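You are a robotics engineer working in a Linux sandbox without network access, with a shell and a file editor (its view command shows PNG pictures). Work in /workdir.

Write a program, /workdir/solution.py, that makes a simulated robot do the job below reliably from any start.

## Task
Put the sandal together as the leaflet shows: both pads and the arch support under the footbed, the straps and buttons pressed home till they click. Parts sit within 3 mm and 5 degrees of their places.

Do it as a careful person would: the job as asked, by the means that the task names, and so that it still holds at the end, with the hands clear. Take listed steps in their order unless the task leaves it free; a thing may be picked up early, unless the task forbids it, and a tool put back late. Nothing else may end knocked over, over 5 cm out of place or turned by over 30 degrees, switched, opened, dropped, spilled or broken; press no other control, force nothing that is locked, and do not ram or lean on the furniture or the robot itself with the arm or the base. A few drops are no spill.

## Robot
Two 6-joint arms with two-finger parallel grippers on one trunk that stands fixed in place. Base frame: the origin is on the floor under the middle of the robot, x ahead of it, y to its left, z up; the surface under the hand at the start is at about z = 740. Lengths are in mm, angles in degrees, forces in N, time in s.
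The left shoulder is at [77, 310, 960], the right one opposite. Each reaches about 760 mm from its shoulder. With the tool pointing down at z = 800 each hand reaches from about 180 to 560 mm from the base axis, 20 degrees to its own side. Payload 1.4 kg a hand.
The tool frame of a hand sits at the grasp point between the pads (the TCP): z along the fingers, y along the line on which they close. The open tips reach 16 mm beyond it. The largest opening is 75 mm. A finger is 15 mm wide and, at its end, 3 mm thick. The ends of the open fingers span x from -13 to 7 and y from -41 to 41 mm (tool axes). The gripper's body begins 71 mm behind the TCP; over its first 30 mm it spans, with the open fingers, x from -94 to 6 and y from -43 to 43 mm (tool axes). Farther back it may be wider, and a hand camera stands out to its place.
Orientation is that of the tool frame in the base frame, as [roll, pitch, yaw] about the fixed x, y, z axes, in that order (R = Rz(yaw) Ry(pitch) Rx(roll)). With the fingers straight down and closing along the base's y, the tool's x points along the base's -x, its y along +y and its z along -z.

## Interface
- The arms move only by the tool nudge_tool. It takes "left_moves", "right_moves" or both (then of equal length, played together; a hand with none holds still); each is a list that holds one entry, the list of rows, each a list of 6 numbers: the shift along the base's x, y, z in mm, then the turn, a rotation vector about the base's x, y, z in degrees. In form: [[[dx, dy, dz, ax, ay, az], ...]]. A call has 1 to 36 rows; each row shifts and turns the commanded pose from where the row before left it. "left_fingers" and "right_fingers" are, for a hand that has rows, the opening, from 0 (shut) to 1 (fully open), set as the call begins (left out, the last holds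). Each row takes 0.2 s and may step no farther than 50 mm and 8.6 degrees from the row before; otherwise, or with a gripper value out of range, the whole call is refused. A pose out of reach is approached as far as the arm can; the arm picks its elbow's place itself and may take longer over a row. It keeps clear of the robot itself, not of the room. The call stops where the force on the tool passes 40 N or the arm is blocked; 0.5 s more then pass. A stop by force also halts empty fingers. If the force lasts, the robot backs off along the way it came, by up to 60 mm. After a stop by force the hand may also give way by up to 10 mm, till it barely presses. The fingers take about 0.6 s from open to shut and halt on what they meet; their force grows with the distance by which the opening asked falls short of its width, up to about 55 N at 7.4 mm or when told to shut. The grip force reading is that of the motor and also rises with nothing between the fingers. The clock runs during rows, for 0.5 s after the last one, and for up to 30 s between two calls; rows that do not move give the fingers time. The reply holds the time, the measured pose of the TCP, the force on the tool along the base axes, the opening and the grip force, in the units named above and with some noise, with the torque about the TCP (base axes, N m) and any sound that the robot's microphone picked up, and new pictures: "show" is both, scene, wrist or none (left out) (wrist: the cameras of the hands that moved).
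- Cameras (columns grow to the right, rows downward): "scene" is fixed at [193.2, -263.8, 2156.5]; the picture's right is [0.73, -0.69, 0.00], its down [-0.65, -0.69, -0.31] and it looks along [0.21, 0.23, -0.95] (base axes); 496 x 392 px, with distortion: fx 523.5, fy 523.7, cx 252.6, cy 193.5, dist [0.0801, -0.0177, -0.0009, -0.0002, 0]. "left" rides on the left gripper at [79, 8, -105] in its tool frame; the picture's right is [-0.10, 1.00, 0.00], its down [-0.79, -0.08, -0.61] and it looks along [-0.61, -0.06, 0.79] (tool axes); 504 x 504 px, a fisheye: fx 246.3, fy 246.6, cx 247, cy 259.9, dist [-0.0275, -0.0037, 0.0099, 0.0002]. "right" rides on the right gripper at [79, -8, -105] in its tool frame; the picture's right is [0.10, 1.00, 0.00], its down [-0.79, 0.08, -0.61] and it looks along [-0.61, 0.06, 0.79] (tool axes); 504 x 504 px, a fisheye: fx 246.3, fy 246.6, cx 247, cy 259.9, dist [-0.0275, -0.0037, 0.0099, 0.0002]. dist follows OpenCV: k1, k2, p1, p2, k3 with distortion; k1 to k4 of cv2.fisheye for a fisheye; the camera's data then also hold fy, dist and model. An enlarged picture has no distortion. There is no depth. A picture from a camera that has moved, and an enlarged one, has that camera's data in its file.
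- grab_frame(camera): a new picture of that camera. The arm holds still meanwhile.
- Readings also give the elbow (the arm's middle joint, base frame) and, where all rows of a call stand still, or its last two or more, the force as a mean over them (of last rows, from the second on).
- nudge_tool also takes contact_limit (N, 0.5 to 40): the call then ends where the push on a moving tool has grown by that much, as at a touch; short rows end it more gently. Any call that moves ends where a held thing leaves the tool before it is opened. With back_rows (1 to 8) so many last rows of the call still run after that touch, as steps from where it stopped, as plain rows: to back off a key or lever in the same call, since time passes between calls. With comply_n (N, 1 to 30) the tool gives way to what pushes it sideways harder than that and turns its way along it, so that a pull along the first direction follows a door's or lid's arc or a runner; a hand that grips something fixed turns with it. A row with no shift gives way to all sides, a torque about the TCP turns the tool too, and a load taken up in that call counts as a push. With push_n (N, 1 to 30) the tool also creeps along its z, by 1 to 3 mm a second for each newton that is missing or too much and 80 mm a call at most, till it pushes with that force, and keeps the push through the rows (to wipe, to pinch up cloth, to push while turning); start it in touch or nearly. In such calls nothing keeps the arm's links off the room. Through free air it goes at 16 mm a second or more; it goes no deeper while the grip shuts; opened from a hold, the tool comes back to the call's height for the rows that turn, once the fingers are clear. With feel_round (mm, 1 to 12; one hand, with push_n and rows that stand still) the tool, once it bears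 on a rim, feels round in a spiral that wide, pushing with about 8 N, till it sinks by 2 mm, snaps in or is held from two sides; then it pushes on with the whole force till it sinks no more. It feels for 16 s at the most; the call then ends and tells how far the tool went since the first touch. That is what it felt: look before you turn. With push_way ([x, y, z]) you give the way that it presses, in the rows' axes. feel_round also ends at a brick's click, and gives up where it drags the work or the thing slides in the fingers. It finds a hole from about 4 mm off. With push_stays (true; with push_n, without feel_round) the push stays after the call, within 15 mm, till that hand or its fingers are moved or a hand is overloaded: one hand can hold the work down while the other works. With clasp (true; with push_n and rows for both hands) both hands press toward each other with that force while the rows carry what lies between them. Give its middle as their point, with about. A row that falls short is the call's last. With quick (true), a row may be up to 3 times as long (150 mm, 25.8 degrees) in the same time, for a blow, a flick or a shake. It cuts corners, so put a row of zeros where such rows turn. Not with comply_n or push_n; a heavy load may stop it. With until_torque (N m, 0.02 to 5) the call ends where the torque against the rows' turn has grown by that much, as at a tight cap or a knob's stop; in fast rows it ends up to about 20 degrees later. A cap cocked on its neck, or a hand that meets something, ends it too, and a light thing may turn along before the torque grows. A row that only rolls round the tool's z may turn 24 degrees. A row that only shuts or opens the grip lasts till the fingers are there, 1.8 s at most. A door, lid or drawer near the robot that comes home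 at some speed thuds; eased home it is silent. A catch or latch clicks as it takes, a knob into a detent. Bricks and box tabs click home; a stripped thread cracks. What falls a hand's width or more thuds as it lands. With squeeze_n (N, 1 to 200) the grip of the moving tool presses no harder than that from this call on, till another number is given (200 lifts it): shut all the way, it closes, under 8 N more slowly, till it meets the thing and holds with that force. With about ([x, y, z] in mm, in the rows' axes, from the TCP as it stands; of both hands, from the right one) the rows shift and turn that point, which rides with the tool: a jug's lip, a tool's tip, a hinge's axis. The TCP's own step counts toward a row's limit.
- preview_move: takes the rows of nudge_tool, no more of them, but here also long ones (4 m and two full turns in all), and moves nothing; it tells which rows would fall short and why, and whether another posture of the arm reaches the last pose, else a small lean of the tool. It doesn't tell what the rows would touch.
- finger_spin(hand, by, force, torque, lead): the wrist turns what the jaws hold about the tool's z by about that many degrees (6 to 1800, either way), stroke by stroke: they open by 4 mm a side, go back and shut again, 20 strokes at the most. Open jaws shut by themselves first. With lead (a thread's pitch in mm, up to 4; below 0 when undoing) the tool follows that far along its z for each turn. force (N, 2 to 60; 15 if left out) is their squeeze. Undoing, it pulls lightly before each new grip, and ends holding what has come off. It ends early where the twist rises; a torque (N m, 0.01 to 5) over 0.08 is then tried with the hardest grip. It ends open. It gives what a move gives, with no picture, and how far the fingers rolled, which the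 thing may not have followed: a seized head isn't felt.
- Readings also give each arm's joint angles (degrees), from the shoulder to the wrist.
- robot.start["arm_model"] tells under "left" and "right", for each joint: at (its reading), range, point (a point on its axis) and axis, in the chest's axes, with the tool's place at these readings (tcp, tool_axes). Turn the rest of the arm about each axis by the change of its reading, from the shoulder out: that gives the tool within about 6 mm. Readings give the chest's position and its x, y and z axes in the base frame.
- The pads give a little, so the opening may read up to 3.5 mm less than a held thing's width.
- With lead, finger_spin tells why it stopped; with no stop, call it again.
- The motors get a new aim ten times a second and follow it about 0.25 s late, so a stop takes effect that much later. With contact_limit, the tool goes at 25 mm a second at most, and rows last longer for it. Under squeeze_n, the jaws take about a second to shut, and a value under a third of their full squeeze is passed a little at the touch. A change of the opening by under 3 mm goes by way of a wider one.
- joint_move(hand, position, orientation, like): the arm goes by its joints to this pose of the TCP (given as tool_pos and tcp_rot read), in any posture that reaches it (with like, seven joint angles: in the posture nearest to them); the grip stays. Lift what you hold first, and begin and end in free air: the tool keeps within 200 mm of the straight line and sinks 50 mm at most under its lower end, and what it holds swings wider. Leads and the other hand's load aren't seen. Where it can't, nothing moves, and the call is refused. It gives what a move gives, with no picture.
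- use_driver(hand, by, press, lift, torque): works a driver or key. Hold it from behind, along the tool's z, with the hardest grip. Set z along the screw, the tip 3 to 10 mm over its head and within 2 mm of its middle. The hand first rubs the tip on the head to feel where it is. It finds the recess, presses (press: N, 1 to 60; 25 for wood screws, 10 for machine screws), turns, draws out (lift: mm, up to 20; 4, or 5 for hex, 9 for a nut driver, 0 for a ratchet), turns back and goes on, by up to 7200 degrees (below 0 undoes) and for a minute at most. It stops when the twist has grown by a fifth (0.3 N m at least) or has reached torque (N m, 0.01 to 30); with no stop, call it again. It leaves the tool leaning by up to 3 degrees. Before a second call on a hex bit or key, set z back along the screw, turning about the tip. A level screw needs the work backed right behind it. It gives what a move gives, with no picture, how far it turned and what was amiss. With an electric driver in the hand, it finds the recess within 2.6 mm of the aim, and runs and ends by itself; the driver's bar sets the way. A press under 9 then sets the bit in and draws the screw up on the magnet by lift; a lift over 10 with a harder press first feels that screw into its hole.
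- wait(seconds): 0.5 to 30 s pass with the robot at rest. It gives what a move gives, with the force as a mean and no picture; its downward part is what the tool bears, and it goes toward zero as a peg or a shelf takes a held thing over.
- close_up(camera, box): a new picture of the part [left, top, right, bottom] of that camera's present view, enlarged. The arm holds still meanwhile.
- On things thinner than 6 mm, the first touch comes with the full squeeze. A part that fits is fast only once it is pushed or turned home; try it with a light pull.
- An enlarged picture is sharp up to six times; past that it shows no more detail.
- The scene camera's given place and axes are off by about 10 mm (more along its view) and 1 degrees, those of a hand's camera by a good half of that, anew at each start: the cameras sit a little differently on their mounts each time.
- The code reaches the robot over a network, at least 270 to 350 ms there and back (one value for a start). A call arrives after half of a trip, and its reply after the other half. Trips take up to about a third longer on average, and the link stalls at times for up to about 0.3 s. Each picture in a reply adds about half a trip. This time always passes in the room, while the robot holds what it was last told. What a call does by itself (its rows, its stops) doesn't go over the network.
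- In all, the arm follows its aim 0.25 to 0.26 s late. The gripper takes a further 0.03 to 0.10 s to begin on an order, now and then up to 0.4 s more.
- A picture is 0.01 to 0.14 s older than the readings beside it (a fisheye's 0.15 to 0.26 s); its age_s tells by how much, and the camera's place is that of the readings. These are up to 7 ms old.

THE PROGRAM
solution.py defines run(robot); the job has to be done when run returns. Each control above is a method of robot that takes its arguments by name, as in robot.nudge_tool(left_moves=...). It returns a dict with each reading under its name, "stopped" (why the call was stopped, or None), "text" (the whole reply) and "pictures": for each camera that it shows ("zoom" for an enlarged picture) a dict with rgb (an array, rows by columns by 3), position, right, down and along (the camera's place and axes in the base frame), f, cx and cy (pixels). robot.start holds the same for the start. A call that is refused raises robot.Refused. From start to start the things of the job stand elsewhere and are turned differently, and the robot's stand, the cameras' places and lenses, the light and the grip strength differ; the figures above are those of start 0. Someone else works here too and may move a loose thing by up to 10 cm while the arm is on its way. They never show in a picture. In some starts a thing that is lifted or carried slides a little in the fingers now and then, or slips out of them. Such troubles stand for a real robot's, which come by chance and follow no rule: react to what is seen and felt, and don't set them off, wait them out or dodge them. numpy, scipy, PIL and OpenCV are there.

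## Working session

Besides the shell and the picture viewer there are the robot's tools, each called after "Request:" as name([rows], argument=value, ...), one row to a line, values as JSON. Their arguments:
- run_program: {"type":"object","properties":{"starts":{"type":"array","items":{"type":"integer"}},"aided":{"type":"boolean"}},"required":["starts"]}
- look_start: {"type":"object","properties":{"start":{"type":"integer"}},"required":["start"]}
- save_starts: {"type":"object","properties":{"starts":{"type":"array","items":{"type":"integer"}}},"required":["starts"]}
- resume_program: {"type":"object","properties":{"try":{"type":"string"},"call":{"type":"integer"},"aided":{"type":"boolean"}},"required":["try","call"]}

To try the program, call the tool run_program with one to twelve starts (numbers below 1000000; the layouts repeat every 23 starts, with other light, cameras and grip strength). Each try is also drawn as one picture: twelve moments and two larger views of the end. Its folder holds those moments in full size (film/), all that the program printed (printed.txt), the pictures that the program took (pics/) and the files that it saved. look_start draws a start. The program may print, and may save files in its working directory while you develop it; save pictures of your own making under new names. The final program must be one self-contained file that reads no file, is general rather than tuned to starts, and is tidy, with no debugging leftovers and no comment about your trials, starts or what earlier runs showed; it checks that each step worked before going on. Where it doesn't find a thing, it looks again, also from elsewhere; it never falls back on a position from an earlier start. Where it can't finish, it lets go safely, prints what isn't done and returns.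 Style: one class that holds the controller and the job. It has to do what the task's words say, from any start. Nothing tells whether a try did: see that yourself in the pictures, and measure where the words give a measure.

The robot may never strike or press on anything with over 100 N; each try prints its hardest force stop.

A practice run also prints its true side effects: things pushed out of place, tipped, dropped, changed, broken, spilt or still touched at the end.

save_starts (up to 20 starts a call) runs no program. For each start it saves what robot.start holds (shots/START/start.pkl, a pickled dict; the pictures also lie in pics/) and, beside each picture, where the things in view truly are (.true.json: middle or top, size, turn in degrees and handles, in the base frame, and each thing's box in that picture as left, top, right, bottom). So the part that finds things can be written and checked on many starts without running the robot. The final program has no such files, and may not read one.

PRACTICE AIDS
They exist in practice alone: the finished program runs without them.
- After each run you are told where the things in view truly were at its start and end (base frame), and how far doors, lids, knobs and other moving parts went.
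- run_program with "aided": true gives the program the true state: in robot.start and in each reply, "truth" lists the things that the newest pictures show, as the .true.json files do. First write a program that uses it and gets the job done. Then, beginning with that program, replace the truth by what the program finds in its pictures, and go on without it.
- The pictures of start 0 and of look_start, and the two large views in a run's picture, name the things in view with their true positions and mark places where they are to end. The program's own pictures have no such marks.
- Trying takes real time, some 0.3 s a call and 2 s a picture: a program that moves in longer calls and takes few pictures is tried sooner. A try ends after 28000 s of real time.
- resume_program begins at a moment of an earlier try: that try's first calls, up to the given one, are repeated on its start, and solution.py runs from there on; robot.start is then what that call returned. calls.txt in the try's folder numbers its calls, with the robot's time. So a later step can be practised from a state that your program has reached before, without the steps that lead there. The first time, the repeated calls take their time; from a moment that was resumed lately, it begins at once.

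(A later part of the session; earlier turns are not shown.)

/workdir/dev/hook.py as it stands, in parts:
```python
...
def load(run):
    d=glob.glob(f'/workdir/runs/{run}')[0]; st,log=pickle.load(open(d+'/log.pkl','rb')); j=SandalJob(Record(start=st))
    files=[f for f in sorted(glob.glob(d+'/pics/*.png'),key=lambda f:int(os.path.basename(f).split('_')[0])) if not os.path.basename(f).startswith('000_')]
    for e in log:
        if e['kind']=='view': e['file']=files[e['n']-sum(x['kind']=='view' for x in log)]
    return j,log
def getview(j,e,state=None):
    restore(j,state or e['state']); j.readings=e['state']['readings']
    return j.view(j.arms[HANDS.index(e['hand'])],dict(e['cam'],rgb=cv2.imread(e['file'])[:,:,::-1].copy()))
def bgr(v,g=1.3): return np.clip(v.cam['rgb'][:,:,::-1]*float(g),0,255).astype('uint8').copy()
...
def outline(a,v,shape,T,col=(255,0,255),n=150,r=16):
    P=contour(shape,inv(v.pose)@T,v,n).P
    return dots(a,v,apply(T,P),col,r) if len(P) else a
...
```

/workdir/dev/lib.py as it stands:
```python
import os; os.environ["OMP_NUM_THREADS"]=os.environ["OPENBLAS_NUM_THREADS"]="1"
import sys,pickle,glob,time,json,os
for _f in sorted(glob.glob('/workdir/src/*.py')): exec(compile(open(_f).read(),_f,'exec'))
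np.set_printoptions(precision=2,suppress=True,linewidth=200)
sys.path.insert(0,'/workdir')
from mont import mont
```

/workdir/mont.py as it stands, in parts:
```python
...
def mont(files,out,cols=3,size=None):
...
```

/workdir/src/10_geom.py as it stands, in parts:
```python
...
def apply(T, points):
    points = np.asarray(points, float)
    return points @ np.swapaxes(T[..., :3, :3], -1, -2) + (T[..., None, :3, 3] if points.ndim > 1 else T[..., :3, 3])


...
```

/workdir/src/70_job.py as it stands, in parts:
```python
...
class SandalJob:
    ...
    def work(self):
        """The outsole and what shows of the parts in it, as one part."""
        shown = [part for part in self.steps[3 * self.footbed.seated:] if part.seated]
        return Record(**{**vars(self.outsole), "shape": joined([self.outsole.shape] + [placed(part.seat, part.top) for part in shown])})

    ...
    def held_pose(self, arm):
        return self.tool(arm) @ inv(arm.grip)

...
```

Request:
run_program(starts=[162,163,164,165,166,168], aided=true)

```text
start 162: the program ran to its end; ended at 749 s after 340 calls; force stops 0; side effects: none; picture: runs/020_start162/film.png
truly, at the start (base frame, mm): sandal outsole middle [542.0, -188.0, 749.0], turned -102.0 degrees; heel pad middle [270.0, -112.0, 747.0], turned -152.0 degrees; ball pad middle [319.0, 10.0, 756.0], turned -40.0 degrees; arch support middle [404.0, -99.0, 747.0], turned 15.0 degrees; footbed middle [368.0, 226.0, 758.0], turned -5.0 degrees; instep strap middle [442.0, -660.0, 757.0], turned 118.0 degrees; middle strap middle [367.0, -549.0, 785.0], turned -2.0 degrees; toe strap middle [293.0, -242.0, 766.0], turned 137.0 degrees; strap button middle [262.0, -544.0, 755.0], turned 29.0 degrees;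 strap button middle [221.0, -572.0, 746.0], turned -179.0 degrees; footbed board middle [444.0, 126.0, 744.0], turned -84.0 degrees; strap board middle [395.0, -517.0, 750.0], turned -88.0 degrees
truly, at the end (base frame, mm): sandal outsole middle [429.0, -108.0, 749.0], turned -15.0 degrees; heel pad middle [343.0, -84.0, 753.0], turned 22.0 degrees; ball pad middle [484.0, -122.0, 753.0], turned -140.0 degrees; arch support middle [412.0, -110.0, 753.0], turned 165.0 degrees; footbed middle [368.0, 226.0, 758.0], turned -5.0 degrees; instep strap middle [442.0, -660.0, 757.0], turned 118.0 degrees; middle strap middle [367.0, -549.0, 785.0], turned -2.0 degrees; toe strap middle [293.0, -242.0, 766.0], turned 137.0 degrees; strap button middle [262.0, -544.0, 755.0], turned 29.0 degrees; strap button middle [221.0, -572.0, 746.0], turned -179.0 degrees; footbed board middle [444.0, 126.0, 744.0], turned -84.0 degrees; strap board middle [395.0, -517.0, 750.0], turned -88.0 degrees
] share=0.37
#238 arch grip [0.2 -0.1 -0.4 -0.5 0.3 0.1] share=0.58
#238 arch aim [-3.2 -2.4 3.4 0.3 0.1 0.1] share=0.74
#239 arch ready [-0.5 0.2 10.2 0.0 0.3 0.1] F[-6 -3 3]
#240 arch touch [0.1 -0.9 0.8 -0.7 0.1 -0.2] F[7 3 10]
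#241 arch eased [0.5 -1.2 4.8 0.3 0.4 179.8] F[-2 -0 5]
#244 arch check  off=2.88 step=[ 0.5 -0.2 -0.7  3.  -2.4 -0.3] share=0.85 work=0.76
#248 ball locate d[2.6 0.8 -0.4 1.6 -2.4 99.5] tilt 0 share=1.00
#248 ball plan  hand=1 k=5 cost=0.00
#251 ball pregrasp d[-1.7 -0.7 2.9 0.2 -0.2 -0.3] tilt 0 share=0.98
#255 ball closed w 40.6 off=[-0.1 -0.3  0.1 -0.1  0.  -0.1]
#257 ball grip [-0.3 0.4 -0.1 0.5 -0.1 0.1] share=0.89
#257 ball place  place=0 goals=1 cost=0.00
#261 ball grip [0.4 0.0 -0.7 0.3 -0.2 -0.2] share=0.94
#261 ball aim [2.1 2.7 4.6 0.1 0.2 -0.2] share=0.86
#264 ball grip [0.0 0.0 0.0 0.1 -0.1 -0.1] share=0.97
#264 ball aim [2.1 2.7 4.3 0.1 0.7 -0.1] share=0.77
#265 ball ready [0.5 0.1 10.5 -0.1 -0.0 -0.2] F[-6 -0 2]
#266 ball touch [-0.5 0.2 0.7 0.2 0.2 -0.4] F[-5 -2 8]
#267 ball eased [-0.3 0.1 5.4 0.5 0.8 14.6] F[-8 -2 5]
#270 ball check  off=3.61 step=[-0.   0.4  2.9 -1.6 -0.4 -0.6] share=1.00 work=0.75
#274 ball check  off=4.07 step=[-0.3 -0.2  0.5 -8.7  1.5 -0.7] share=0.47 work=0.66
Setback: the ball pad does not sit in its place.
#309 outs find  score=0.29 share=0.65 at=[ 539. -191.  743.]
#309 foot find  score=0.34 share=0.96 at=[368. 223. 752.]
#309 midd find  score=0.39 share=0.72 at=[ 359. -548.  753.]
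#309 inst find  score=0.37 share=0.70 at=[ 471. -639.  758.]
#309 toe  find  score=0.55 share=0.95 at=[ 289. -242.  742.]
#309 ball find  score=0.40 share=0.95 at=[ 525. -246.  751.]
#309 bmid find  score=0.36 share=0.71 at=[ 214. -569.  743.]
#309 bins find  score=0.32 share=0.58 at=[ 255. -545.  748.]
#309 outs work [426 -108 740] cost=18.56 stay=60.62
#313 outs locate d[1.9 -0.4 1.8 0.1 -0.4 0.1] tilt 0 share=0.86
#313 outs plan  hand=1 k=2 cost=23.62
#316 outs pregrasp d[2.3 0.6 -3.2 -1.4 0.4 0.3] tilt 1 share=0.89
#320 outs closed w 66.9 off=[ 0.4  3.   4.2  0.7  0.2 -0.1]
#322 outs grip [-1.1 -0.1 0.5 -0.6 -2.9 1.6] share=0.72
#322 outs place  place=0 goals=60 cost=19.02
#325 outs grip [-0.4 -0.1 0.4 0.2 0.5 0.2] share=0.72
#327 outs down [0.8 0.3 8.4 0.2 -0.2 0.0] F[-1 -3 6]
#328 outs eased [0.0 0.1 8.6 0.1 -0.1 0.1] F[2 -2 3]
#334 outs locate d[1.4 -1.2 3.8 0.0 0.1 -0.3] tilt 0 share=0.86
#338 ball locate d[0.0 0.0 0.0 -4.9 -17.7 -1.2] tilt 0 share=0.00
Setback: the ball pad is not where it was seen.

start 163: the program ran to its end; ended at 822 s after 363 calls; force stops 0; side effects: none; picture: runs/020_start163/film.png
truly, at the start (base frame, mm): sandal outsole middle [596.0, -180.0, 749.0], turned 89.0 degrees; heel pad middle [328.0, 105.0, 747.0], turned -107.0 degrees; ball pad middle [418.0, -162.0, 747.0], turned 119.0 degrees; arch support middle [486.0, 277.0, 753.0], turned 92.0 degrees; footbed middle [530.0, 96.0, 758.0], turned 162.0 degrees; instep strap middle [344.0, -347.0, 783.0], turned -101.0 degrees; middle strap middle [331.0, -243.0, 776.0], turned -8.0 degrees; toe strap middle [684.0, -421.0, 766.0], turned 136.0 degrees; strap button middle [400.0, -241.0, 746.0], turned 159.0 degrees; strap button middle [521.0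, -355.0, 746.0], turned 3.0 degrees; strap board middle [497.0, -534.0, 750.0], turned -93.0 degrees; footbed board middle [529.0, 119.0, 744.0], turned -87.0 degrees
truly, at the end (base frame, mm): sandal outsole middle [477.0, -95.0, 749.0], turned -14.0 degrees; footbed middle [477.0, -95.0, 761.0], turned -14.0 degrees; instep strap middle [344.0, -347.0, 783.0], turned -101.0 degrees; middle strap middle [331.0, -243.0, 776.0], turned -8.0 degrees; toe strap middle [684.0, -421.0, 766.0], turned 136.0 degrees; strap button middle [400.0, -241.0, 746.0], turned 159.0 degrees; strap button middle [521.0, -355.0, 746.0], turned 3.0 degrees; footbed board middle [528.0, 119.0, 744.0], turned -87.0 degrees; strap board middle [497.0, -534.0, 750.0], turned -93.0 degrees
oot plan  hand=0 k=19 cost=22.24
#231 foot pregrasp d[1.8 0.6 2.6 0.3 -0.2 -0.0] tilt 0 share=0.97
#235 foot closed w 53.8 off=[-0.8 -0.  -1.2 -0.1 -0.2 -0. ]
#237 foot grip [-0.6 -0.1 0.7 0.2 0.4 0.1] share=0.98
#237 foot place  place=3 goals=1 cost=22.34
#240 foot grip [-0.1 0.0 -0.1 -0.2 -0.0 0.1] share=0.99
#242 foot down [-0.5 -1.7 0.9 -0.2 -0.1 -0.1] F[-0 1 7]
#243 foot eased [-0.2 0.0 1.2 -0.0 0.0 0.0] F[0 2 4]
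#250 foot locate d[-1.9 3.9 2.2 -0.2 0.3 -0.1] tilt 0 share=0.95
#250 foot plan  hand=0 k=9 cost=2.25
#254 foot pregrasp d[3.4 1.7 0.6 0.2 -0.2 0.0] tilt 0 share=1.00
#258 foot closed w 54.4 off=[-0.1 -0.7 -0.5  0.1 -0.  -0.1]
#260 foot grip [-0.2 -0.4 0.4 -0.1 0.1 -0.5] share=0.90
#260 foot place  place=0 goals=1 cost=2.25
#264 foot grip [0.3 -0.1 0.2 0.4 0.2 -0.1] share=0.96
#264 foot aim [-0.4 -2.7 3.3 -0.5 -0.1 -0.2] share=0.87
#265 foot ready [0.8 -0.5 11.9 -0.0 -0.0 -0.0] F[0 -0 2]
#266 foot touch [0.3 -0.6 0.6 0.1 -0.1 0.0] F[-1 0 12]
#267 foot eased [0.6 -0.7 5.8 -0.5 -0.2 -0.0] F[-2 3 4]
#270 foot check  off=1.18 step=[ 0.5 -0.1  0.5  0.2  0.2 -0.1] share=1.00 work=0.79
#275 toe  locate d[-0.2 0.3 4.8 -1.3 -0.7 -1.0] tilt 0 share=0.88
#275 toe  plan  hand=0 k=0 cost=inf
Setback: no hand reaches the toe strap.
#310 foot find  score=0.35 share=0.82 at=[ 474. -107.  754.]
#310 midd find  score=0.47 share=0.92 at=[ 323. -252.  743.]
#310 inst find  score=0.53 share=0.91 at=[ 334. -356.  743.]
#310 toe  find  score=0.49 share=0.91 at=[ 673. -441.  739.]
#310 bmid find  score=0.47 share=0.74 at=[ 394. -251.  741.]
#310 bins find  score=0.42 share=0.71 at=[ 511. -370.  740.]
#310 outs work [498 -156 740] cost=14.99 stay=16.09
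#314 outs locate d[1.2 -0.0 1.1 0.8 -1.2 0.1] tilt 1 share=0.83
#318 toe  locate d[-0.6 1.5 4.8 -1.1 -0.7 -1.0] tilt 0 share=0.87
#318 toe  plan  hand=0 k=0 cost=inf
Setback: no hand reaches the toe strap.
#353 foot find  score=0.36 share=0.81 at=[ 474. -107.  755.]
#353 midd find  score=0.46 share=0.91 at=[ 323. -252.  743.]
#353 inst find  score=0.53 share=0.91 at=[ 334. -356.  742.]
#353 toe  find  score=0.49 share=0.92 at=[ 673. -441.  739.]
#353 bmid find  score=0.47 share=0.73 at=[ 394. -251.  741.]
#353 bins find  score=0.41 share=0.70 at=[ 512. -370.  740.]
#353 outs work [498 -156 740] cost=14.99 stay=16.20
#357 outs locate d[1.3 0.2 0.3 1.0 -1.6 -0.0] tilt 1 share=0.84
#361 toe  locate d[-0.9 1.7 5.2 -1.3 -0.7 -1.2] tilt 0 share=0.88
#361 toe  plan  hand=0 k=0 cost=inf
Setback: no hand reaches the toe strap.

start 164: the program ran to its end; ended at 850 s after 419 calls; force stops 0; side effects: none; picture: runs/020_start164/film.png
truly, at the start (base frame, mm): sandal outsole middle [468.0, -36.0, 749.0], turned -175.0 degrees; heel pad middle [273.0, 120.0, 747.0], turned -140.0 degrees; ball pad middle [611.0, 107.0, 747.0], turned -146.0 degrees; arch support middle [375.0, 74.0, 756.0], turned -24.0 degrees; footbed middle [368.0, 449.0, 749.0], turned -50.0 degrees; instep strap middle [423.0, -382.0, 792.0], turned 76.0 degrees; middle strap middle [446.0, -203.0, 776.0], turned -95.0 degrees; toe strap middle [577.0, -379.0, 771.0], turned -123.0 degrees; strap button middle [315.0, -305.0, 755.0], turned 99.0 degrees; strap button middle [438.0, -455.0, 755.0], turned 124.0 degrees; footbed board middle [438.0, 208.0, 744.0], turned -90.0 degrees; strap board middle [436.0, -410.0, 750.0], turned -88.0 degrees
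truly, at the end (base frame, mm): sandal outsole middle [467.0, -36.0, 749.0], turned -175.0 degrees; heel pad middle [556.0, -29.0, 753.0], turned 82.0 degrees; ball pad middle [377.0, 142.0, 756.0], turned 29.0 degrees; arch support middle [482.0, -27.0, 753.0], turned 5.0 degrees; footbed middle [368.0, 449.0, 749.0], turned -50.0 degrees; instep strap middle [423.0, -382.0, 792.0], turned 76.0 degrees; middle strap middle [446.0, -203.0, 776.0], turned -95.0 degrees; toe strap middle [577.0, -379.0, 771.0], turned -123.0 degrees; strap button middle [315.0, -305.0, 755.0], turned 99.0 degrees; strap button middle [438.0, -455.0, 755.0], turned 124.0 degrees; footbed board middle [438.0, 208.0, 744.0], turned -90.0 degrees; strap board middle [436.0, -410.0, 750.0], turned -88.0 degrees
52.  751.]
#303 outs work [426 -36 740] cost=2.15 stay=6.09
#308 outs locate d[3.2 0.5 1.3 -0.2 -0.3 0.2] tilt 0 share=0.90
#312 ball locate d[1.0 0.3 1.1 0.3 -2.4 42.1] tilt 0 share=0.99
#312 ball plan  hand=0 k=5 cost=0.00
#315 ball pregrasp d[-0.4 -1.2 3.4 -0.2 0.1 0.2] tilt 0 share=1.00
#319 ball closed w 40.1 off=[-0.1 -0.8 -0.2 -0.1  0.2  0.2]
#321 ball grip [1.1 0.3 0.2 0.6 -1.2 0.3] share=0.86
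#321 ball place  place=0 goals=1 cost=0.00
#325 ball grip [0.4 0.1 -0.7 0.4 0.1 0.3] share=0.92
#325 ball aim [0.3 -0.7 5.7 0.0 -0.0 0.1] share=0.86
#328 ball grip [0.1 -0.1 -0.1 -0.3 -0.3 -0.0] share=0.95
#328 ball aim [-0.0 -1.5 5.5 -0.3 -0.3 -0.2] share=0.83
#329 ball ready [0.1 0.1 10.1 0.2 0.1 0.3] F[-5 7 2]
#330 ball touch [2.0 1.7 5.7 1.0 -0.8 0.4] F[-0 -2 11]
#335 ball grip [0.0 0.0 -0.1 0.0 0.1 -0.0] share=0.96
#335 ball aim [0.2 -1.0 5.5 -0.2 -0.1 0.0] share=0.89
#339 ball ready [-0.4 -0.1 10.3 -0.3 0.5 -0.1] F[-0 0 2]
#340 ball touch [0.8 1.2 6.0 0.3 -0.3 0.3] F[-5 4 10]
#345 ball grip [0.0 -0.0 -0.0 -0.2 -0.2 -0.1] share=0.96
#345 ball aim [-0.3 -1.3 5.4 -0.1 -0.2 -0.0] share=0.85
#348 ball ready [0.3 -0.6 10.0 -0.2 0.5 -0.0] F[0 1 2]
#349 ball touch [0.6 2.6 6.3 0.6 -0.1 0.1] F[-1 0 12]
#354 ball grip [0.0 0.0 0.0 0.1 -0.1 -0.1] share=0.96
#354 ball aim [-0.0 -1.4 5.8 0.2 -0.1 0.1] share=0.84
#360 ball ready [-0.7 -0.5 11.4 -0.3 -0.1 0.0] F[-1 2 3]
#361 ball touch [0.3 1.7 5.5 0.7 -0.7 0.1] F[1 -3 12]
Setback: the ball pad does not go into its place.
#364 ball place  place=0 goals=0 cost=0.00
#367 ball grip [-0.5 -0.1 0.6 -0.1 0.8 -0.3] share=0.89
#369 ball down [-0.3 -1.1 2.9 -0.0 0.4 0.2] F[-4 2 9]
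#370 ball eased [-0.2 -0.3 3.3 0.0 0.0 -0.1] F[4 -0 7]
#405 outs find  score=0.27 share=0.66 at=[465. -32. 743.]
#405 foot find  score=0.37 share=0.97 at=[362. 452. 742.]
#405 midd find  score=0.41 share=0.84 at=[ 445. -200.  742.]
#405 inst find  score=0.48 share=0.90 at=[ 424. -378.  751.]
#405 toe  find  score=0.60 share=0.89 at=[ 574. -372.  747.]
#405 ball find  score=0.39 share=0.85 at=[329. 107. 752.]
#405 bmid find  score=0.37 share=0.61 at=[ 315. -302.  749.]
#405 bins find  score=0.31 share=0.52 at=[ 440. -453.  749.]
#405 outs work [426 -36 740] cost=2.15 stay=5.79
#410 outs locate d[3.3 0.7 1.1 -0.0 -0.2 0.2] tilt 0 share=0.92
#414 ball locate d[1.9 1.3 2.0 -0.7 -3.3 -1.7] tilt 0 share=1.00
#414 ball plan  hand=0 k=5 cost=0.00
#417 ball pregrasp d[-0.0 0.0 0.0 0.0 0.0 0.0] tilt 0 share=0.00
Setback: the ball pad is not where it was seen.

start 165: the program ran to its end; ended at 697 s after 315 calls; force stops 0; side effects: none; picture: runs/020_start165/film.png
truly, at the start (base frame, mm): sandal outsole middle [463.0, -162.0, 749.0], turned -12.0 degrees; heel pad middle [429.0, 2.0, 747.0], turned 74.0 degrees; ball pad middle [390.0, 355.0, 754.0], turned 42.0 degrees; arch support middle [318.0, 111.0, 756.0], turned 96.0 degrees; footbed middle [499.0, 234.0, 758.0], turned -86.0 degrees; instep strap middle [258.0, -226.0, 783.0], turned -147.0 degrees; middle strap middle [310.0, -381.0, 760.0], turned -30.0 degrees; toe strap middle [523.0, -492.0, 771.0], turned -17.0 degrees; strap button middle [291.0, -544.0, 755.0], turned 178.0 degrees; strap button middle [424.0, -487.0, 755.0], turned -58.0 degrees; strap board middle [388.0, -412.0, 750.0], turned -90.0 degrees; footbed board middle [388.0, 208.0, 744.0], turned -90.0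 degrees; sandal leaflet middle [726.0, -81.0, 873.0], turned -92.0 degrees
truly, at the end (base frame, mm): sandal outsole middle [358.0, -110.0, 749.0], turned 114.0 degrees; heel pad middle [393.0, -190.0, 757.0], turned 74.0 degrees; ball pad middle [390.0, 355.0, 754.0], turned 42.0 degrees; arch support middle [372.0, -122.0, 753.0], turned 115.0 degrees; footbed middle [499.0, 234.0, 758.0], turned -86.0 degrees; instep strap middle [258.0, -226.0, 783.0], turned -147.0 degrees; middle strap middle [310.0, -381.0, 760.0], turned -30.0 degrees; toe strap middle [523.0, -492.0, 771.0], turned -17.0 degrees; strap button middle [291.0, -544.0, 755.0], turned 178.0 degrees; strap button middle [424.0, -487.0, 755.0], turned -58.0 degrees; footbed board middle [388.0, 208.0, 744.0], turned -90.0 degrees; strap board middle [388.0, -412.0, 750.0], turned -90.0 degrees
.4 0.1 10.3 -0.1 -0.1 0.1] F[-5 -2 3]
#218 heel touch [-0.4 -0.1 2.0 -0.0 0.2 -0.1] F[-2 -1 11]
#219 heel eased [-0.0 0.1 5.3 -0.4 -0.1 149.9] F[-1 -0 3]
#222 heel check  off=1.99 step=[ 0.3  0.5  1.8 -0.  -0.4  0.1] share=1.00 work=0.86
#226 arch locate d[1.8 -0.7 -1.1 8.9 14.1 1.9] tilt 3 share=0.55
#226 arch plan  hand=1 k=6 cost=0.14
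#229 arch pregrasp d[-0.9 -0.0 0.6 -1.7 0.9 -0.0] tilt 3 share=0.73
#233 arch closed w 20.7 off=[-0.7  0.5 -0.4  0.2  0.2  0. ]
#235 arch grip [-1.3 -0.0 0.7 -1.4 -0.9 -0.3] share=0.61
#235 arch place  place=0 goals=1 cost=0.14
#239 arch grip [0.4 -0.2 -0.5 -0.5 0.2 0.1] share=0.70
#239 arch aim [-0.6 -1.5 1.9 -0.6 -0.5 -0.4] share=0.63
#242 arch grip [0.1 -0.0 -0.1 -0.3 -0.1 0.0] share=0.67
#242 arch aim [-0.6 -1.5 2.1 -0.5 -0.5 -0.5] share=0.72
#246 arch ready [0.2 0.3 11.2 -0.2 0.2 -0.2] F[-1 -2 4]
#247 arch touch [0.9 -0.8 4.0 -0.8 -0.1 -0.4] F[-2 1 8]
#252 arch grip [0.0 -0.1 -0.2 -0.0 0.3 0.0] share=0.64
#252 arch aim [-0.8 -1.3 1.9 -0.5 -0.5 -0.4] share=0.73
#255 arch ready [-0.5 -0.4 11.4 0.2 0.2 0.0] F[-0 -0 2]
#256 arch touch [0.3 -1.0 2.3 -0.1 -0.1 -0.4] F[-3 0 7]
#257 arch eased [0.3 -1.0 4.3 -0.6 -0.7 -0.4] F[-3 -0 5]
#260 arch check  off=3.44 step=[ 0.4 -0.8  2.1 -2.1 -1.   0.3] share=0.85 work=0.58
#264 arch check  off=3.30 step=[ 0.1 -0.9  2.3  0.5  1.5  0.3] share=0.77 work=0.63
Setback: the arch support does not sit in its place.
#299 outs find  score=0.30 share=0.63 at=[ 350. -109.  743.]
#299 foot find  score=0.35 share=0.96 at=[510. 224. 749.]
#299 midd find  score=0.29 share=0.22 at=[ 319. -150.  757.]
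#299 inst find  score=0.56 share=0.87 at=[ 257. -230.  741.]
#299 toe  find  score=0.53 share=0.86 at=[ 518. -504.  745.]
#299 arch find  score=0.31 share=0.29 at=[ 656. -628.  741.]
#299 ball find  score=0.39 share=0.98 at=[403. 345. 747.]
#299 bmid find  score=0.40 share=0.65 at=[ 420. -498.  747.]
#299 bins find  score=0.33 share=0.54 at=[ 284. -552.  746.]
#299 outs work [426 -12 740] cost=34.02 stay=57.79
#303 outs locate d[2.7 1.5 0.6 -0.3 -0.8 0.1] tilt 1 share=0.86
#303 outs plan  hand=1 k=4 cost=34.02
#306 outs pregrasp d[1.2 -1.3 0.8 -0.3 -0.2 -0.3] tilt 1 share=0.82
#310 outs closed w 67.9 off=[-3.   3.7  2.7  0.5  1.2  0. ]
#312 outs grip [-2.3 -0.3 -0.8 0.5 -1.3 2.3] share=0.68
#312 outs place  place=0 goals=60 cost=34.02
     #313 stopped in row 9 (right hand): the held thing left the tool; the commanded pose is now the measured one 
Setback: the outsole has slipped out of the right hand.

start 166: the program ran to its end; ended at 807 s after 360 calls; force stops 0; side effects: none; picture: runs/020_start166/film.png
truly, at the start (base frame, mm): sandal outsole middle [398.0, -45.0, 749.0], turned -32.0 degrees; heel pad middle [646.0, -94.0, 747.0], turned 1.0 degrees; ball pad middle [253.0, 158.0, 747.0], turned 99.0 degrees; arch support middle [365.0, 240.0, 756.0], turned -12.0 degrees; footbed middle [547.0, 228.0, 758.0], turned -136.0 degrees; instep strap middle [615.0, -265.0, 783.0], turned 21.0 degrees; middle strap middle [368.0, -490.0, 785.0], turned 114.0 degrees; toe strap middle [393.0, -271.0, 771.0], turned -32.0 degrees; strap button middle [393.0, -564.0, 746.0], turned 2.0 degrees; strap button middle [374.0, -405.0, 755.0], turned 175.0 degrees; strap board middle [438.0, -412.0, 750.0], turned -90.0 degrees; footbed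 board middle [453.0, 258.0, 744.0], turned -92.0 degrees
truly, at the end (base frame, mm): sandal outsole middle [502.0, 35.0, 749.0], turned -165.0 degrees; heel pad middle [588.0, 58.0, 753.0], turned -72.0 degrees; ball pad middle [445.0, 20.0, 753.0], turned -65.0 degrees; arch support middle [515.0, 47.0, 753.0], turned 16.0 degrees; footbed middle [547.0, 228.0, 758.0], turned -136.0 degrees; instep strap middle [615.0, -265.0, 783.0], turned 21.0 degrees; middle strap middle [368.0, -490.0, 785.0], turned 114.0 degrees; toe strap middle [393.0, -271.0, 771.0], turned -32.0 degrees; strap button middle [393.0, -564.0, 746.0], turned 2.0 degrees; strap button middle [374.0, -405.0, 755.0], turned 175.0 degrees; footbed board middle [453.0, 258.0, 744.0], turned -92.0 degrees; strap board middle [438.0, -412.0, 750.0], turned -90.0 degrees
1 0.0] F[-1 2 6]
#243 arch eased [1.2 0.1 6.3 -0.1 0.9 0.0] F[1 2 6]
#246 arch check  off=2.99 step=[-0.5 -0.   1.4 -2.6  0.8 -0.4] share=0.82 work=0.41
#250 ball locate d[1.7 2.2 4.5 0.6 0.4 1.6] tilt 0 share=1.00
#250 ball plan  hand=0 k=5 cost=0.00
#253 ball pregrasp d[-0.6 -1.2 2.6 -0.1 0.4 -0.2] tilt 1 share=0.96
#257 ball closed w 40.4 off=[-0.2 -0.6 -0.3 -0.2 -0.   0.3]
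#259 ball grip [-1.1 0.1 -0.3 0.9 -1.4 -0.1] share=0.84
#259 ball place  place=0 goals=1 cost=0.00
#263 ball grip [0.4 -0.0 -1.0 -0.3 0.5 -0.0] share=0.95
#263 ball aim [0.7 0.7 5.4 -0.5 -0.0 -0.2] share=0.79
#266 ball grip [0.0 0.0 -0.1 0.0 0.1 -0.0] share=0.93
#266 ball aim [1.2 1.4 5.0 -0.5 -0.0 -0.3] share=0.78
#271 ball ready [0.2 -0.1 11.9 0.1 0.1 -0.0] F[-6 9 1]
#272 ball touch [-0.1 0.5 6.3 0.5 -0.1 -0.0] F[-0 -1 10]
#277 ball grip [-0.0 -0.0 0.1 -0.0 -0.2 -0.1] share=0.94
#277 ball aim [1.3 0.8 5.5 -0.6 0.0 -0.1] share=0.81
#284 ball ready [-1.0 0.0 10.4 -0.2 0.0 -0.1] F[-1 3 2]
#285 ball touch [-1.5 0.4 1.2 -0.0 0.2 -0.1] F[5 -5 12]
#286 ball eased [-1.3 0.2 7.8 -0.7 0.1 -0.1] F[2 -2 5]
#289 ball check  off=3.55 step=[ 0.2  0.5  3.1  0.2  1.2 -0.2] share=1.00 work=0.79
#293 ball check  off=9.37 step=[-0.4  0.7  3.6  8.2 13.2  0.4] share=0.31 work=0.59
Setback: the ball pad does not sit in its place.
#327 outs find  score=0.32 share=0.64 at=[375. -15. 741.]
#327 foot find  score=0.36 share=0.88 at=[543. 230. 750.]
#327 midd find  score=0.26 share=0.29 at=[ 687. -669.  755.]
#327 inst find  score=0.55 share=0.91 at=[ 611. -267.  741.]
#327 toe  find  score=0.57 share=0.93 at=[ 386. -274.  747.]
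#327 ball find  score=0.40 share=0.78 at=[334. -55. 750.]
#327 bmid find  score=0.35 share=0.69 at=[ 370. -407.  749.]
#327 bins find  score=0.12 share=0.34 at=[325. -51. 755.]
#327 outs work [498 36 740] cost=24.30 stay=74.78
#331 outs locate d[2.4 -0.9 3.1 0.6 -0.2 -0.2] tilt 0 share=0.86
#331 outs plan  hand=0 k=19 cost=24.30
#335 outs pregrasp d[-0.5 2.7 -4.4 -0.3 0.7 0.2] tilt 1 share=0.67
#339 outs closed w 66.8 off=[ 0.3  0.4  1.  -0.1  0.  -0.1]
#341 outs grip [1.3 0.3 0.4 0.8 0.4 2.0] share=0.70
#341 outs place  place=0 goals=60 cost=24.30
#344 outs grip [0.0 0.0 -0.3 0.0 -0.3 -0.1] share=0.63
#346 outs down [0.2 -0.7 5.3 0.1 -0.1 0.3] F[-12 8 6]
#347 outs eased [0.3 -0.2 5.9 -0.1 -0.1 -0.0] F[-2 3 2]
#354 outs locate d[1.6 -1.3 4.9 -0.0 0.2 -0.2] tilt 0 share=0.87
#358 ball locate d[0.0 0.0 0.0 -7.3 -16.4 0.1] tilt 0 share=0.00
Setback: the ball pad is not where it was seen.

start 168: the program crashed; ended at 477 s after 223 calls; force stops 0; side effects: sa toe is still touched; picture: runs/020_start168/film.png
truly, at the start (base frame, mm): sandal outsole middle [561.0, -154.0, 749.0], turned 94.0 degrees; heel pad middle [332.0, 355.0, 747.0], turned -49.0 degrees; ball pad middle [438.0, 377.0, 747.0], turned -169.0 degrees; arch support middle [371.0, 250.0, 756.0], turned 93.0 degrees; footbed middle [474.0, 144.0, 758.0], turned -82.0 degrees; instep strap middle [357.0, -394.0, 792.0], turned 128.0 degrees; middle strap middle [402.0, -223.0, 751.0], turned -78.0 degrees; toe strap middle [388.0, -593.0, 771.0], turned -38.0 degrees; strap button middle [566.0, -503.0, 755.0], turned 155.0 degrees; strap button middle [575.0, -599.0, 755.0], turned 49.0 degrees; footbed board middle [438.0, 158.0, 744.0], turned -90.0 degrees; strap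 board middle [438.0, -466.0, 750.0], turned -89.0 degrees
truly, at the end (base frame, mm): sandal outsole middle [458.0, -72.0, 750.0], turned 1.0 degrees; footbed middle [458.0, -71.0, 761.0], turned 1.0 degrees; instep strap middle [357.0, -394.0, 792.0], turned 128.0 degrees; middle strap middle [402.0, -223.0, 751.0], turned -78.0 degrees; toe strap middle [544.0, -67.0, 785.0], turned -179.0 degrees; strap button middle [566.0, -503.0, 755.0], turned 155.0 degrees; strap button middle [575.0, -599.0, 755.0], turned 49.0 degrees; footbed board middle [438.0, 158.0, 744.0], turned -90.0 degrees; sandal leaflet middle [797.0, -254.0, 873.0], turned -104.0 degrees; strap board middle [438.0, -466.0, 750.0], turned -89.0 degrees
4
#186 foot place  place=0 goals=1 cost=1.27
#190 foot grip [0.3 -0.1 0.1 0.1 0.1 -0.1] share=0.98
#190 foot aim [-1.3 -0.7 4.7 0.2 -0.4 -0.2] share=0.75
#191 foot ready [0.2 0.1 11.1 -0.1 0.1 0.1] F[-4 7 1]
#192 foot touch [0.3 0.9 2.5 0.2 -0.0 0.1] F[-7 9 11]
#193 foot eased [0.0 0.2 8.6 0.3 -0.5 0.1] F[4 -4 4]
#196 foot check  off=1.70 step=[ 0.2  0.6  0.5 -0.3  0.4 -0.1] share=1.00 work=0.80
#201 toe  locate d[4.6 0.4 3.7 -3.4 0.1 -0.3] tilt 2 share=0.93
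#201 toe  plan  hand=1 k=8 cost=1.33
#204 toe  pregrasp d[-1.0 -2.6 1.3 1.7 -1.0 -0.3] tilt 4 share=0.86
#208 toe  closed w 21.2 off=[ 1.1 -2.1 -0.8 -0.3  0.   0.4]
#210 toe  grip [-1.1 0.2 -1.1 0.7 0.8 -0.2] share=0.91
#210 toe  place  place=0 goals=1 cost=1.39
#215 toe  grip [0.2 -0.1 0.0 0.2 0.3 0.0] share=0.90
#215 toe  aim [2.4 1.0 3.7 0.5 -0.4 0.1] share=0.67
#218 toe  grip [0.3 0.0 -0.1 0.1 -0.2 -0.0] share=0.81
#218 toe  aim [3.1 1.3 5.5 0.6 -1.0 0.1] share=0.57
#220 toe  ready [-0.6 0.2 14.4 0.1 0.1 -0.1] F[1 1 1]
#221 toe  touch [1.0 0.2 4.4 0.2 -0.1 -0.3] F[6 2 11]
#222 toe  pushed [-0.1 1.2 0.5 0.4 -0.1 -0.4] F[-4 -2 24]
Traceback (most recent call last):
  File "solution.py", line 4, in run
    try: j.assemble()
         ~~~~~~~~~~^^
  File "/workdir/src/70_job.py", line 773, in assemble
    self.bring(part)
    ~~~~~~~~~~^^^^^^
  File "/workdir/src/70_job.py", line 719, in bring
    return self.seat(arm, fold)
           ~~~~~~~~~^^^^^^^^^^^
  File "/workdir/src/70_job.py", line 658, in seat
    self.press(arm, force, 6)
    ~~~~~~~~~~^^^^^^^^^^^^^^^
  File "/workdir/src/70_job.py", line 116, in press
    self.nudge(arm, np.zeros((rows, 6)), push_n=force, push_way=[0, 0, -1])
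    ~~~~~~~~~~^^^^^^^^^^^^^^^^^^^^^^^^^^^^^^^^^^^^^^^^^^^^^^^^^^^^^^^^^^^^^
  File "/workdir/src/70_job.py", line 71, in nudge
    self.readings = self.call("nudge_tool", **options)
                    ~~~~~~~~~^^^^^^^^^^^^^^^^^^^^^^^^^
  File "/workdir/src/70_job.py", line 61, in call
    reply = getattr(self.robot, control)(**arguments)
  File "<string>", line 16, in call
Refused: 32 is not a number from 1 to 30
```

```bash
cd /workdir; for s in 162 163 164 165 166 168; do echo "== $s"; grep -E "Setback|touch|check|pushed|     #|down|outs work" runs/020_start$s/printed.txt | cut -c1-110 | head -32; done
```

```text
== 162
#40 outs work [498 -180 740] cost=29.13 stay=33.27
#71 heel touch [-0.9 0.6 4.5 0.7 0.4 -0.2] F[2 -2 10]
#80 heel touch [-0.4 0.3 4.7 0.5 0.3 -0.1] F[-10 -4 11]
#88 heel touch [0.0 0.4 4.3 0.7 0.3 -0.2] F[7 -2 11]
#97 heel touch [0.4 0.4 4.9 0.4 0.0 0.0] F[-11 -6 9]
Setback: the heel pad does not go into its place.
#105 heel down [-2.4 0.4 2.4 0.2 0.6 -0.3] F[5 2 5]
#142 outs work [498 -180 740] cost=29.13 stay=33.02
Setback: the heel pad is not where it was seen.
#188 outs work [498 -180 740] cost=29.13 stay=33.56
#214 heel touch [-0.0 -0.0 0.1 0.5 0.3 -0.4] F[6 -1 11]
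#218 heel check  off=2.33 step=[ 1.   0.3  1.9 -0.2 -0.4  0.1] share=1.00 work=0.77
#240 arch touch [0.1 -0.9 0.8 -0.7 0.1 -0.2] F[7 3 10]
#244 arch check  off=2.88 step=[ 0.5 -0.2 -0.7  3.  -2.4 -0.3] share=0.85 work=0.76
#266 ball touch [-0.5 0.2 0.7 0.2 0.2 -0.4] F[-5 -2 8]
#270 ball check  off=3.61 step=[-0.   0.4  2.9 -1.6 -0.4 -0.6] share=1.00 work=0.75
#274 ball check  off=4.07 step=[-0.3 -0.2  0.5 -8.7  1.5 -0.7] share=0.47 work=0.66
Setback: the ball pad does not sit in its place.
#309 outs work [426 -108 740] cost=18.56 stay=60.62
#327 outs down [0.8 0.3 8.4 0.2 -0.2 0.0] F[-1 -3 6]
Setback: the ball pad is not where it was seen.
== 163
#40 outs work [474 -108 740] cost=39.47 stay=68.17
#58 outs down [0.1 -0.8 4.9 -0.2 -0.5 0.1] F[-3 -1 2]
Setback: the heel pad is not where it was seen.
#107 outs work [474 -108 740] cost=39.48 stay=39.51
#134 heel touch [1.5 2.2 5.3 0.4 -0.6 0.3] F[4 -6 12]
#144 heel touch [-0.6 0.9 6.1 0.1 0.1 0.1] F[-5 7 10]
#157 heel touch [1.4 -0.3 -0.2 0.1 -0.0 0.2] F[-5 7 10]
#161 heel check  off=2.04 step=[-0.5  0.5  1.7 -0.5 -0.1 -0.2] share=1.00 work=0.78
#183 arch touch [2.0 0.1 1.9 0.2 -0.6 0.5] F[4 -5 9]
#187 arch check  off=2.13 step=[ 0.5 -0.5  1.4  0.3  0.9  0.1] share=0.93 work=0.52
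#210 ball touch [-0.2 -2.0 3.4 -0.8 -0.2 -0.6] F[4 3 5]
#219 ball touch [-0.2 -1.2 0.2 -0.5 -0.0 -0.0] F[-11 -5 5]
#223 ball check  off=1.19 step=[ 0.2 -0.3  0.9  0.3  0.5  0.1] share=1.00 work=0.82
#242 foot down [-0.5 -1.7 0.9 -0.2 -0.1 -0.1] F[-0 1 7]
#266 foot touch [0.3 -0.6 0.6 0.1 -0.1 0.0] F[-1 0 12]
#270 foot check  off=1.18 step=[ 0.5 -0.1  0.5  0.2  0.2 -0.1] share=1.00 work=0.79
Setback: no hand reaches the toe strap.
#310 outs work [498 -156 740] cost=14.99 stay=16.09
Setback: no hand reaches the toe strap.
#353 outs work [498 -156 740] cost=14.99 stay=16.20
Setback: no hand reaches the toe strap.
== 164
#40 outs work [426 -36 740] cost=4.52 stay=12.47
#69 heel touch [-1.0 -0.3 2.0 -0.1 0.0 -0.1] F[5 1 12]
#73 heel check  off=2.46 step=[-0.6 -0.5  2.  -0.7  0.8  0.3] share=1.00 work=0.79
#96 arch touch [0.5 0.2 -0.0 -0.1 -0.1 -0.0] F[5 2 11]
#100 arch check  off=3.15 step=[ 0.2  0.6  1.7  0.3  2.2 -0.1] share=0.90 work=0.72
#105 arch check  off=1.30 step=[ 0.9 -0.6  0.5 -2.  -0.1 -0.1] share=0.60 work=0.71
#128 ball touch [-0.2 -1.8 5.0 -0.7 0.6 0.4] F[3 1 12]
#138 ball touch [-0.5 -0.4 6.8 0.1 0.3 0.4] F[-6 5 10]
#148 ball touch [-1.8 -0.1 6.9 0.2 0.4 0.2] F[1 0 11]
#156 ball touch [-0.4 -0.5 7.4 -0.1 0.0 0.1] F[6 -2 12]
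Setback: the ball pad does not go into its place.
#164 ball down [0.2 -0.7 3.5 -0.3 0.5 0.3] F[1 1 8]
#200 outs work [426 -36 740] cost=2.15 stay=6.08
#228 ball touch [0.6 1.7 5.7 0.9 -0.5 0.3] F[0 -1 11]
#240 ball touch [0.8 0.1 4.5 0.4 -0.5 0.1] F[-2 0 11]
#249 ball touch [1.2 1.0 6.1 0.4 -0.4 0.4] F[-7 6 11]
#259 ball touch [1.1 0.5 5.1 0.6 -0.4 0.4] F[-6 6 10]
Setback: the ball pad does not go into its place.
#267 ball down [-0.3 0.2 2.7 0.2 0.4 0.1] F[-4 3 8]
#303 outs work [426 -36 740] cost=2.15 stay=6.09
#330 ball touch [2.0 1.7 5.7 1.0 -0.8 0.4] F[-0 -2 11]
#340 ball touch [0.8 1.2 6.0 0.3 -0.3 0.3] F[-5 4 10]
#349 ball touch [0.6 2.6 6.3 0.6 -0.1 0.1] F[-1 0 12]
#361 ball touch [0.3 1.7 5.5 0.7 -0.7 0.1] F[1 -3 12]
Setback: the ball pad does not go into its place.
#369 ball down [-0.3 -1.1 2.9 -0.0 0.4 0.2] F[-4 2 9]
#405 outs work [426 -36 740] cost=2.15 stay=5.79
Setback: the ball pad is not where it was seen.
== 165
#40 outs work [354 -108 740] cost=15.91 stay=33.19
     #54 stopped in row 9 (right hand): the held thing left the tool; the commanded pose is now the measured o
Setback: the outsole has slipped out of the right hand.
#89 outs work [354 -108 740] cost=15.91 stay=33.24
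     #103 stopped in row 14 (right hand): the held thing left the tool; the commanded pose is now the measured
Setback: the outsole has slipped out of the right hand.
#138 outs work [354 -108 740] cost=15.91 stay=41.84
#156 outs down [0.2 -0.3 1.9 -0.7 -0.5 -0.2] F[-4 -2 7]
#188 heel touch [-0.5 0.4 5.0 0.3 0.3 -0.3] F[-0 -3 9]
#196 heel touch [-0.9 0.0 5.2 0.4 0.3 -0.2] F[-0 -3 9]
#205 heel touch [-1.6 1.1 6.1 0.5 0.6 -0.2] F[3 -3 8]
#218 heel touch [-0.4 -0.1 2.0 -0.0 0.2 -0.1] F[-2 -1 11]
#222 heel check  off=1.99 step=[ 0.3  0.5  1.8 -0.  -0.4  0.1] share=1.00 work=0.86
#247 arch touch [0.9 -0.8 4.0 -0.8 -0.1 -0.4] F[-2 1 8]
#256 arch touch [0.3 -1.0 2.3 -0.1 -0.1 -0.4] F[-3 0 7]
#260 arch check  off=3.44 step=[ 0.4 -0.8  2.1 -2.1 -1.   0.3] share=0.85 work=0.58
#264 arch check  off=3.30 step=[ 0.1 -0.9  2.3  0.5  1.5  0.3] share=0.77 work=0.63
Setback: the arch support does not sit in its place.
#299 outs work [426 -12 740] cost=34.02 stay=57.79
     #313 stopped in row 9 (right hand): the held thing left the tool; the commanded pose is now the measured 
Setback: the outsole has slipped out of the right hand.
== 166
#40 outs work [354 -60 740] cost=47.06 stay=71.25
#59 outs down [-0.3 -0.1 4.8 0.2 -0.3 0.0] F[-6 7 7]
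#90 heel touch [1.7 -2.0 2.6 -0.6 -1.2 -0.0] F[-2 2 11]
#102 heel touch [2.0 -3.1 2.2 -1.0 -1.1 -0.1] F[-2 3 12]
#106 heel check  off=1.98 step=[-0.1 -0.7  1.7  0.4  0.4 -0.2] share=1.00 work=0.65
Setback: the arch support is not where it was seen.
#145 outs work [354 -60 740] cost=32.92 stay=32.92
Setback: no hand reaches the arch support.
#188 outs work [354 -60 740] cost=4.92 stay=4.92
#217 arch touch [0.5 -0.5 5.1 -0.3 0.4 0.2] F[-4 7 10]
#225 arch touch [-0.1 0.1 5.6 -0.2 0.3 0.0] F[0 5 10]
#233 arch touch [-1.2 0.2 6.0 -0.1 0.3 0.1] F[3 1 10]
#242 arch touch [1.1 0.1 1.2 -0.0 -0.1 0.0] F[-1 2 6]
#246 arch check  off=2.99 step=[-0.5 -0.   1.4 -2.6  0.8 -0.4] share=0.82 work=0.41
#272 ball touch [-0.1 0.5 6.3 0.5 -0.1 -0.0] F[-0 -1 10]
#285 ball touch [-1.5 0.4 1.2 -0.0 0.2 -0.1] F[5 -5 12]
#289 ball check  off=3.55 step=[ 0.2  0.5  3.1  0.2  1.2 -0.2] share=1.00 work=0.79
#293 ball check  off=9.37 step=[-0.4  0.7  3.6  8.2 13.2  0.4] share=0.31 work=0.59
Setback: the ball pad does not sit in its place.
#327 outs work [498 36 740] cost=24.30 stay=74.78
#346 outs down [0.2 -0.7 5.3 0.1 -0.1 0.3] F[-12 8 6]
Setback: the ball pad is not where it was seen.
== 168
#40 outs work [450 -84 740] cost=31.42 stay=73.08
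#58 outs down [-0.1 0.4 2.7 -0.2 0.1 -0.1] F[-7 -6 6]
#90 heel touch [-1.4 -0.6 -0.3 -0.2 0.7 0.1] F[5 -2 12]
#94 heel check  off=2.44 step=[-0.4 -0.4  2.  -1.1 -0.5 -0.3] share=1.00 work=0.72
#112 arch down [0.2 1.2 2.8 0.6 -0.0 0.4] F[-3 3 7]
#138 arch touch [0.3 -0.4 0.4 -0.2 0.2 0.0] F[0 1 11]
#142 arch check  off=3.59 step=[-0.6  0.2  2.7  0.9  1.3  0.2] share=0.82 work=0.64
#146 arch check  off=2.73 step=[0.7 0.3 1.9 3.5 0.  0.1] share=0.66 work=0.57
#169 ball touch [-0.0 -0.1 2.1 -0.0 -0.1 0.2] F[-8 6 12]
#173 ball check  off=2.37 step=[-0.2  0.5  2.1  0.6  0.5  0. ] share=1.00 work=0.70
#192 foot touch [0.3 0.9 2.5 0.2 -0.0 0.1] F[-7 9 11]
#196 foot check  off=1.70 step=[ 0.2  0.6  0.5 -0.3  0.4 -0.1] share=1.00 work=0.80
#221 toe  touch [1.0 0.2 4.4 0.2 -0.1 -0.3] F[6 2 11]
#222 toe  pushed [-0.1 1.2 0.5 0.4 -0.1 -0.4] F[-4 -2 24]
```

```bash
cd /workdir; cat > dev/t_aim.py <<'E'
exec(open('/workdir/dev/hook.py').read())
def aims(run,name,lo=0,hi=9999):
    j,log=load(run)
    for i,e in enumerate(log):
        if e['kind']=='aim' and e['part'].startswith(name) and lo<=e['call']<=hi:
            vs=[x for x in log[:i] if x['kind']=='view'][-2:]
            if name=='foot': vs=vs[1:]
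            views=[getview(j,x,e['state']) for x in vs]
            arm=views[0].arm; part=arm.held
            for v in views: v.blockers=[apply(inv(v.pose)@j.held_pose(arm),part.shape.V)[part.shape.triangles]]
            yield j,e,arm,part,views
if __name__=='__main__':
    ims=[]
    for j,e,arm,part,views in aims(sys.argv[1],sys.argv[2],int(sys.argv[3]),int(sys.argv[4])):
        v=views[-1]; a=bgr(v,2.2); raw=a.copy(); outline(a,v,j.work().shape,e['found']['pose'],n=200,r=14); v.blockers=[]; outline(a,v,part.shape,j.held_pose(arm),(255,255,0),100,14); ims+=[raw,a]
    mont(ims[:4],'/workdir/pics/a.png',2,600)
E
python dev/t_aim.py 020_start164 ball 100 130
```

```text
(no output)
```

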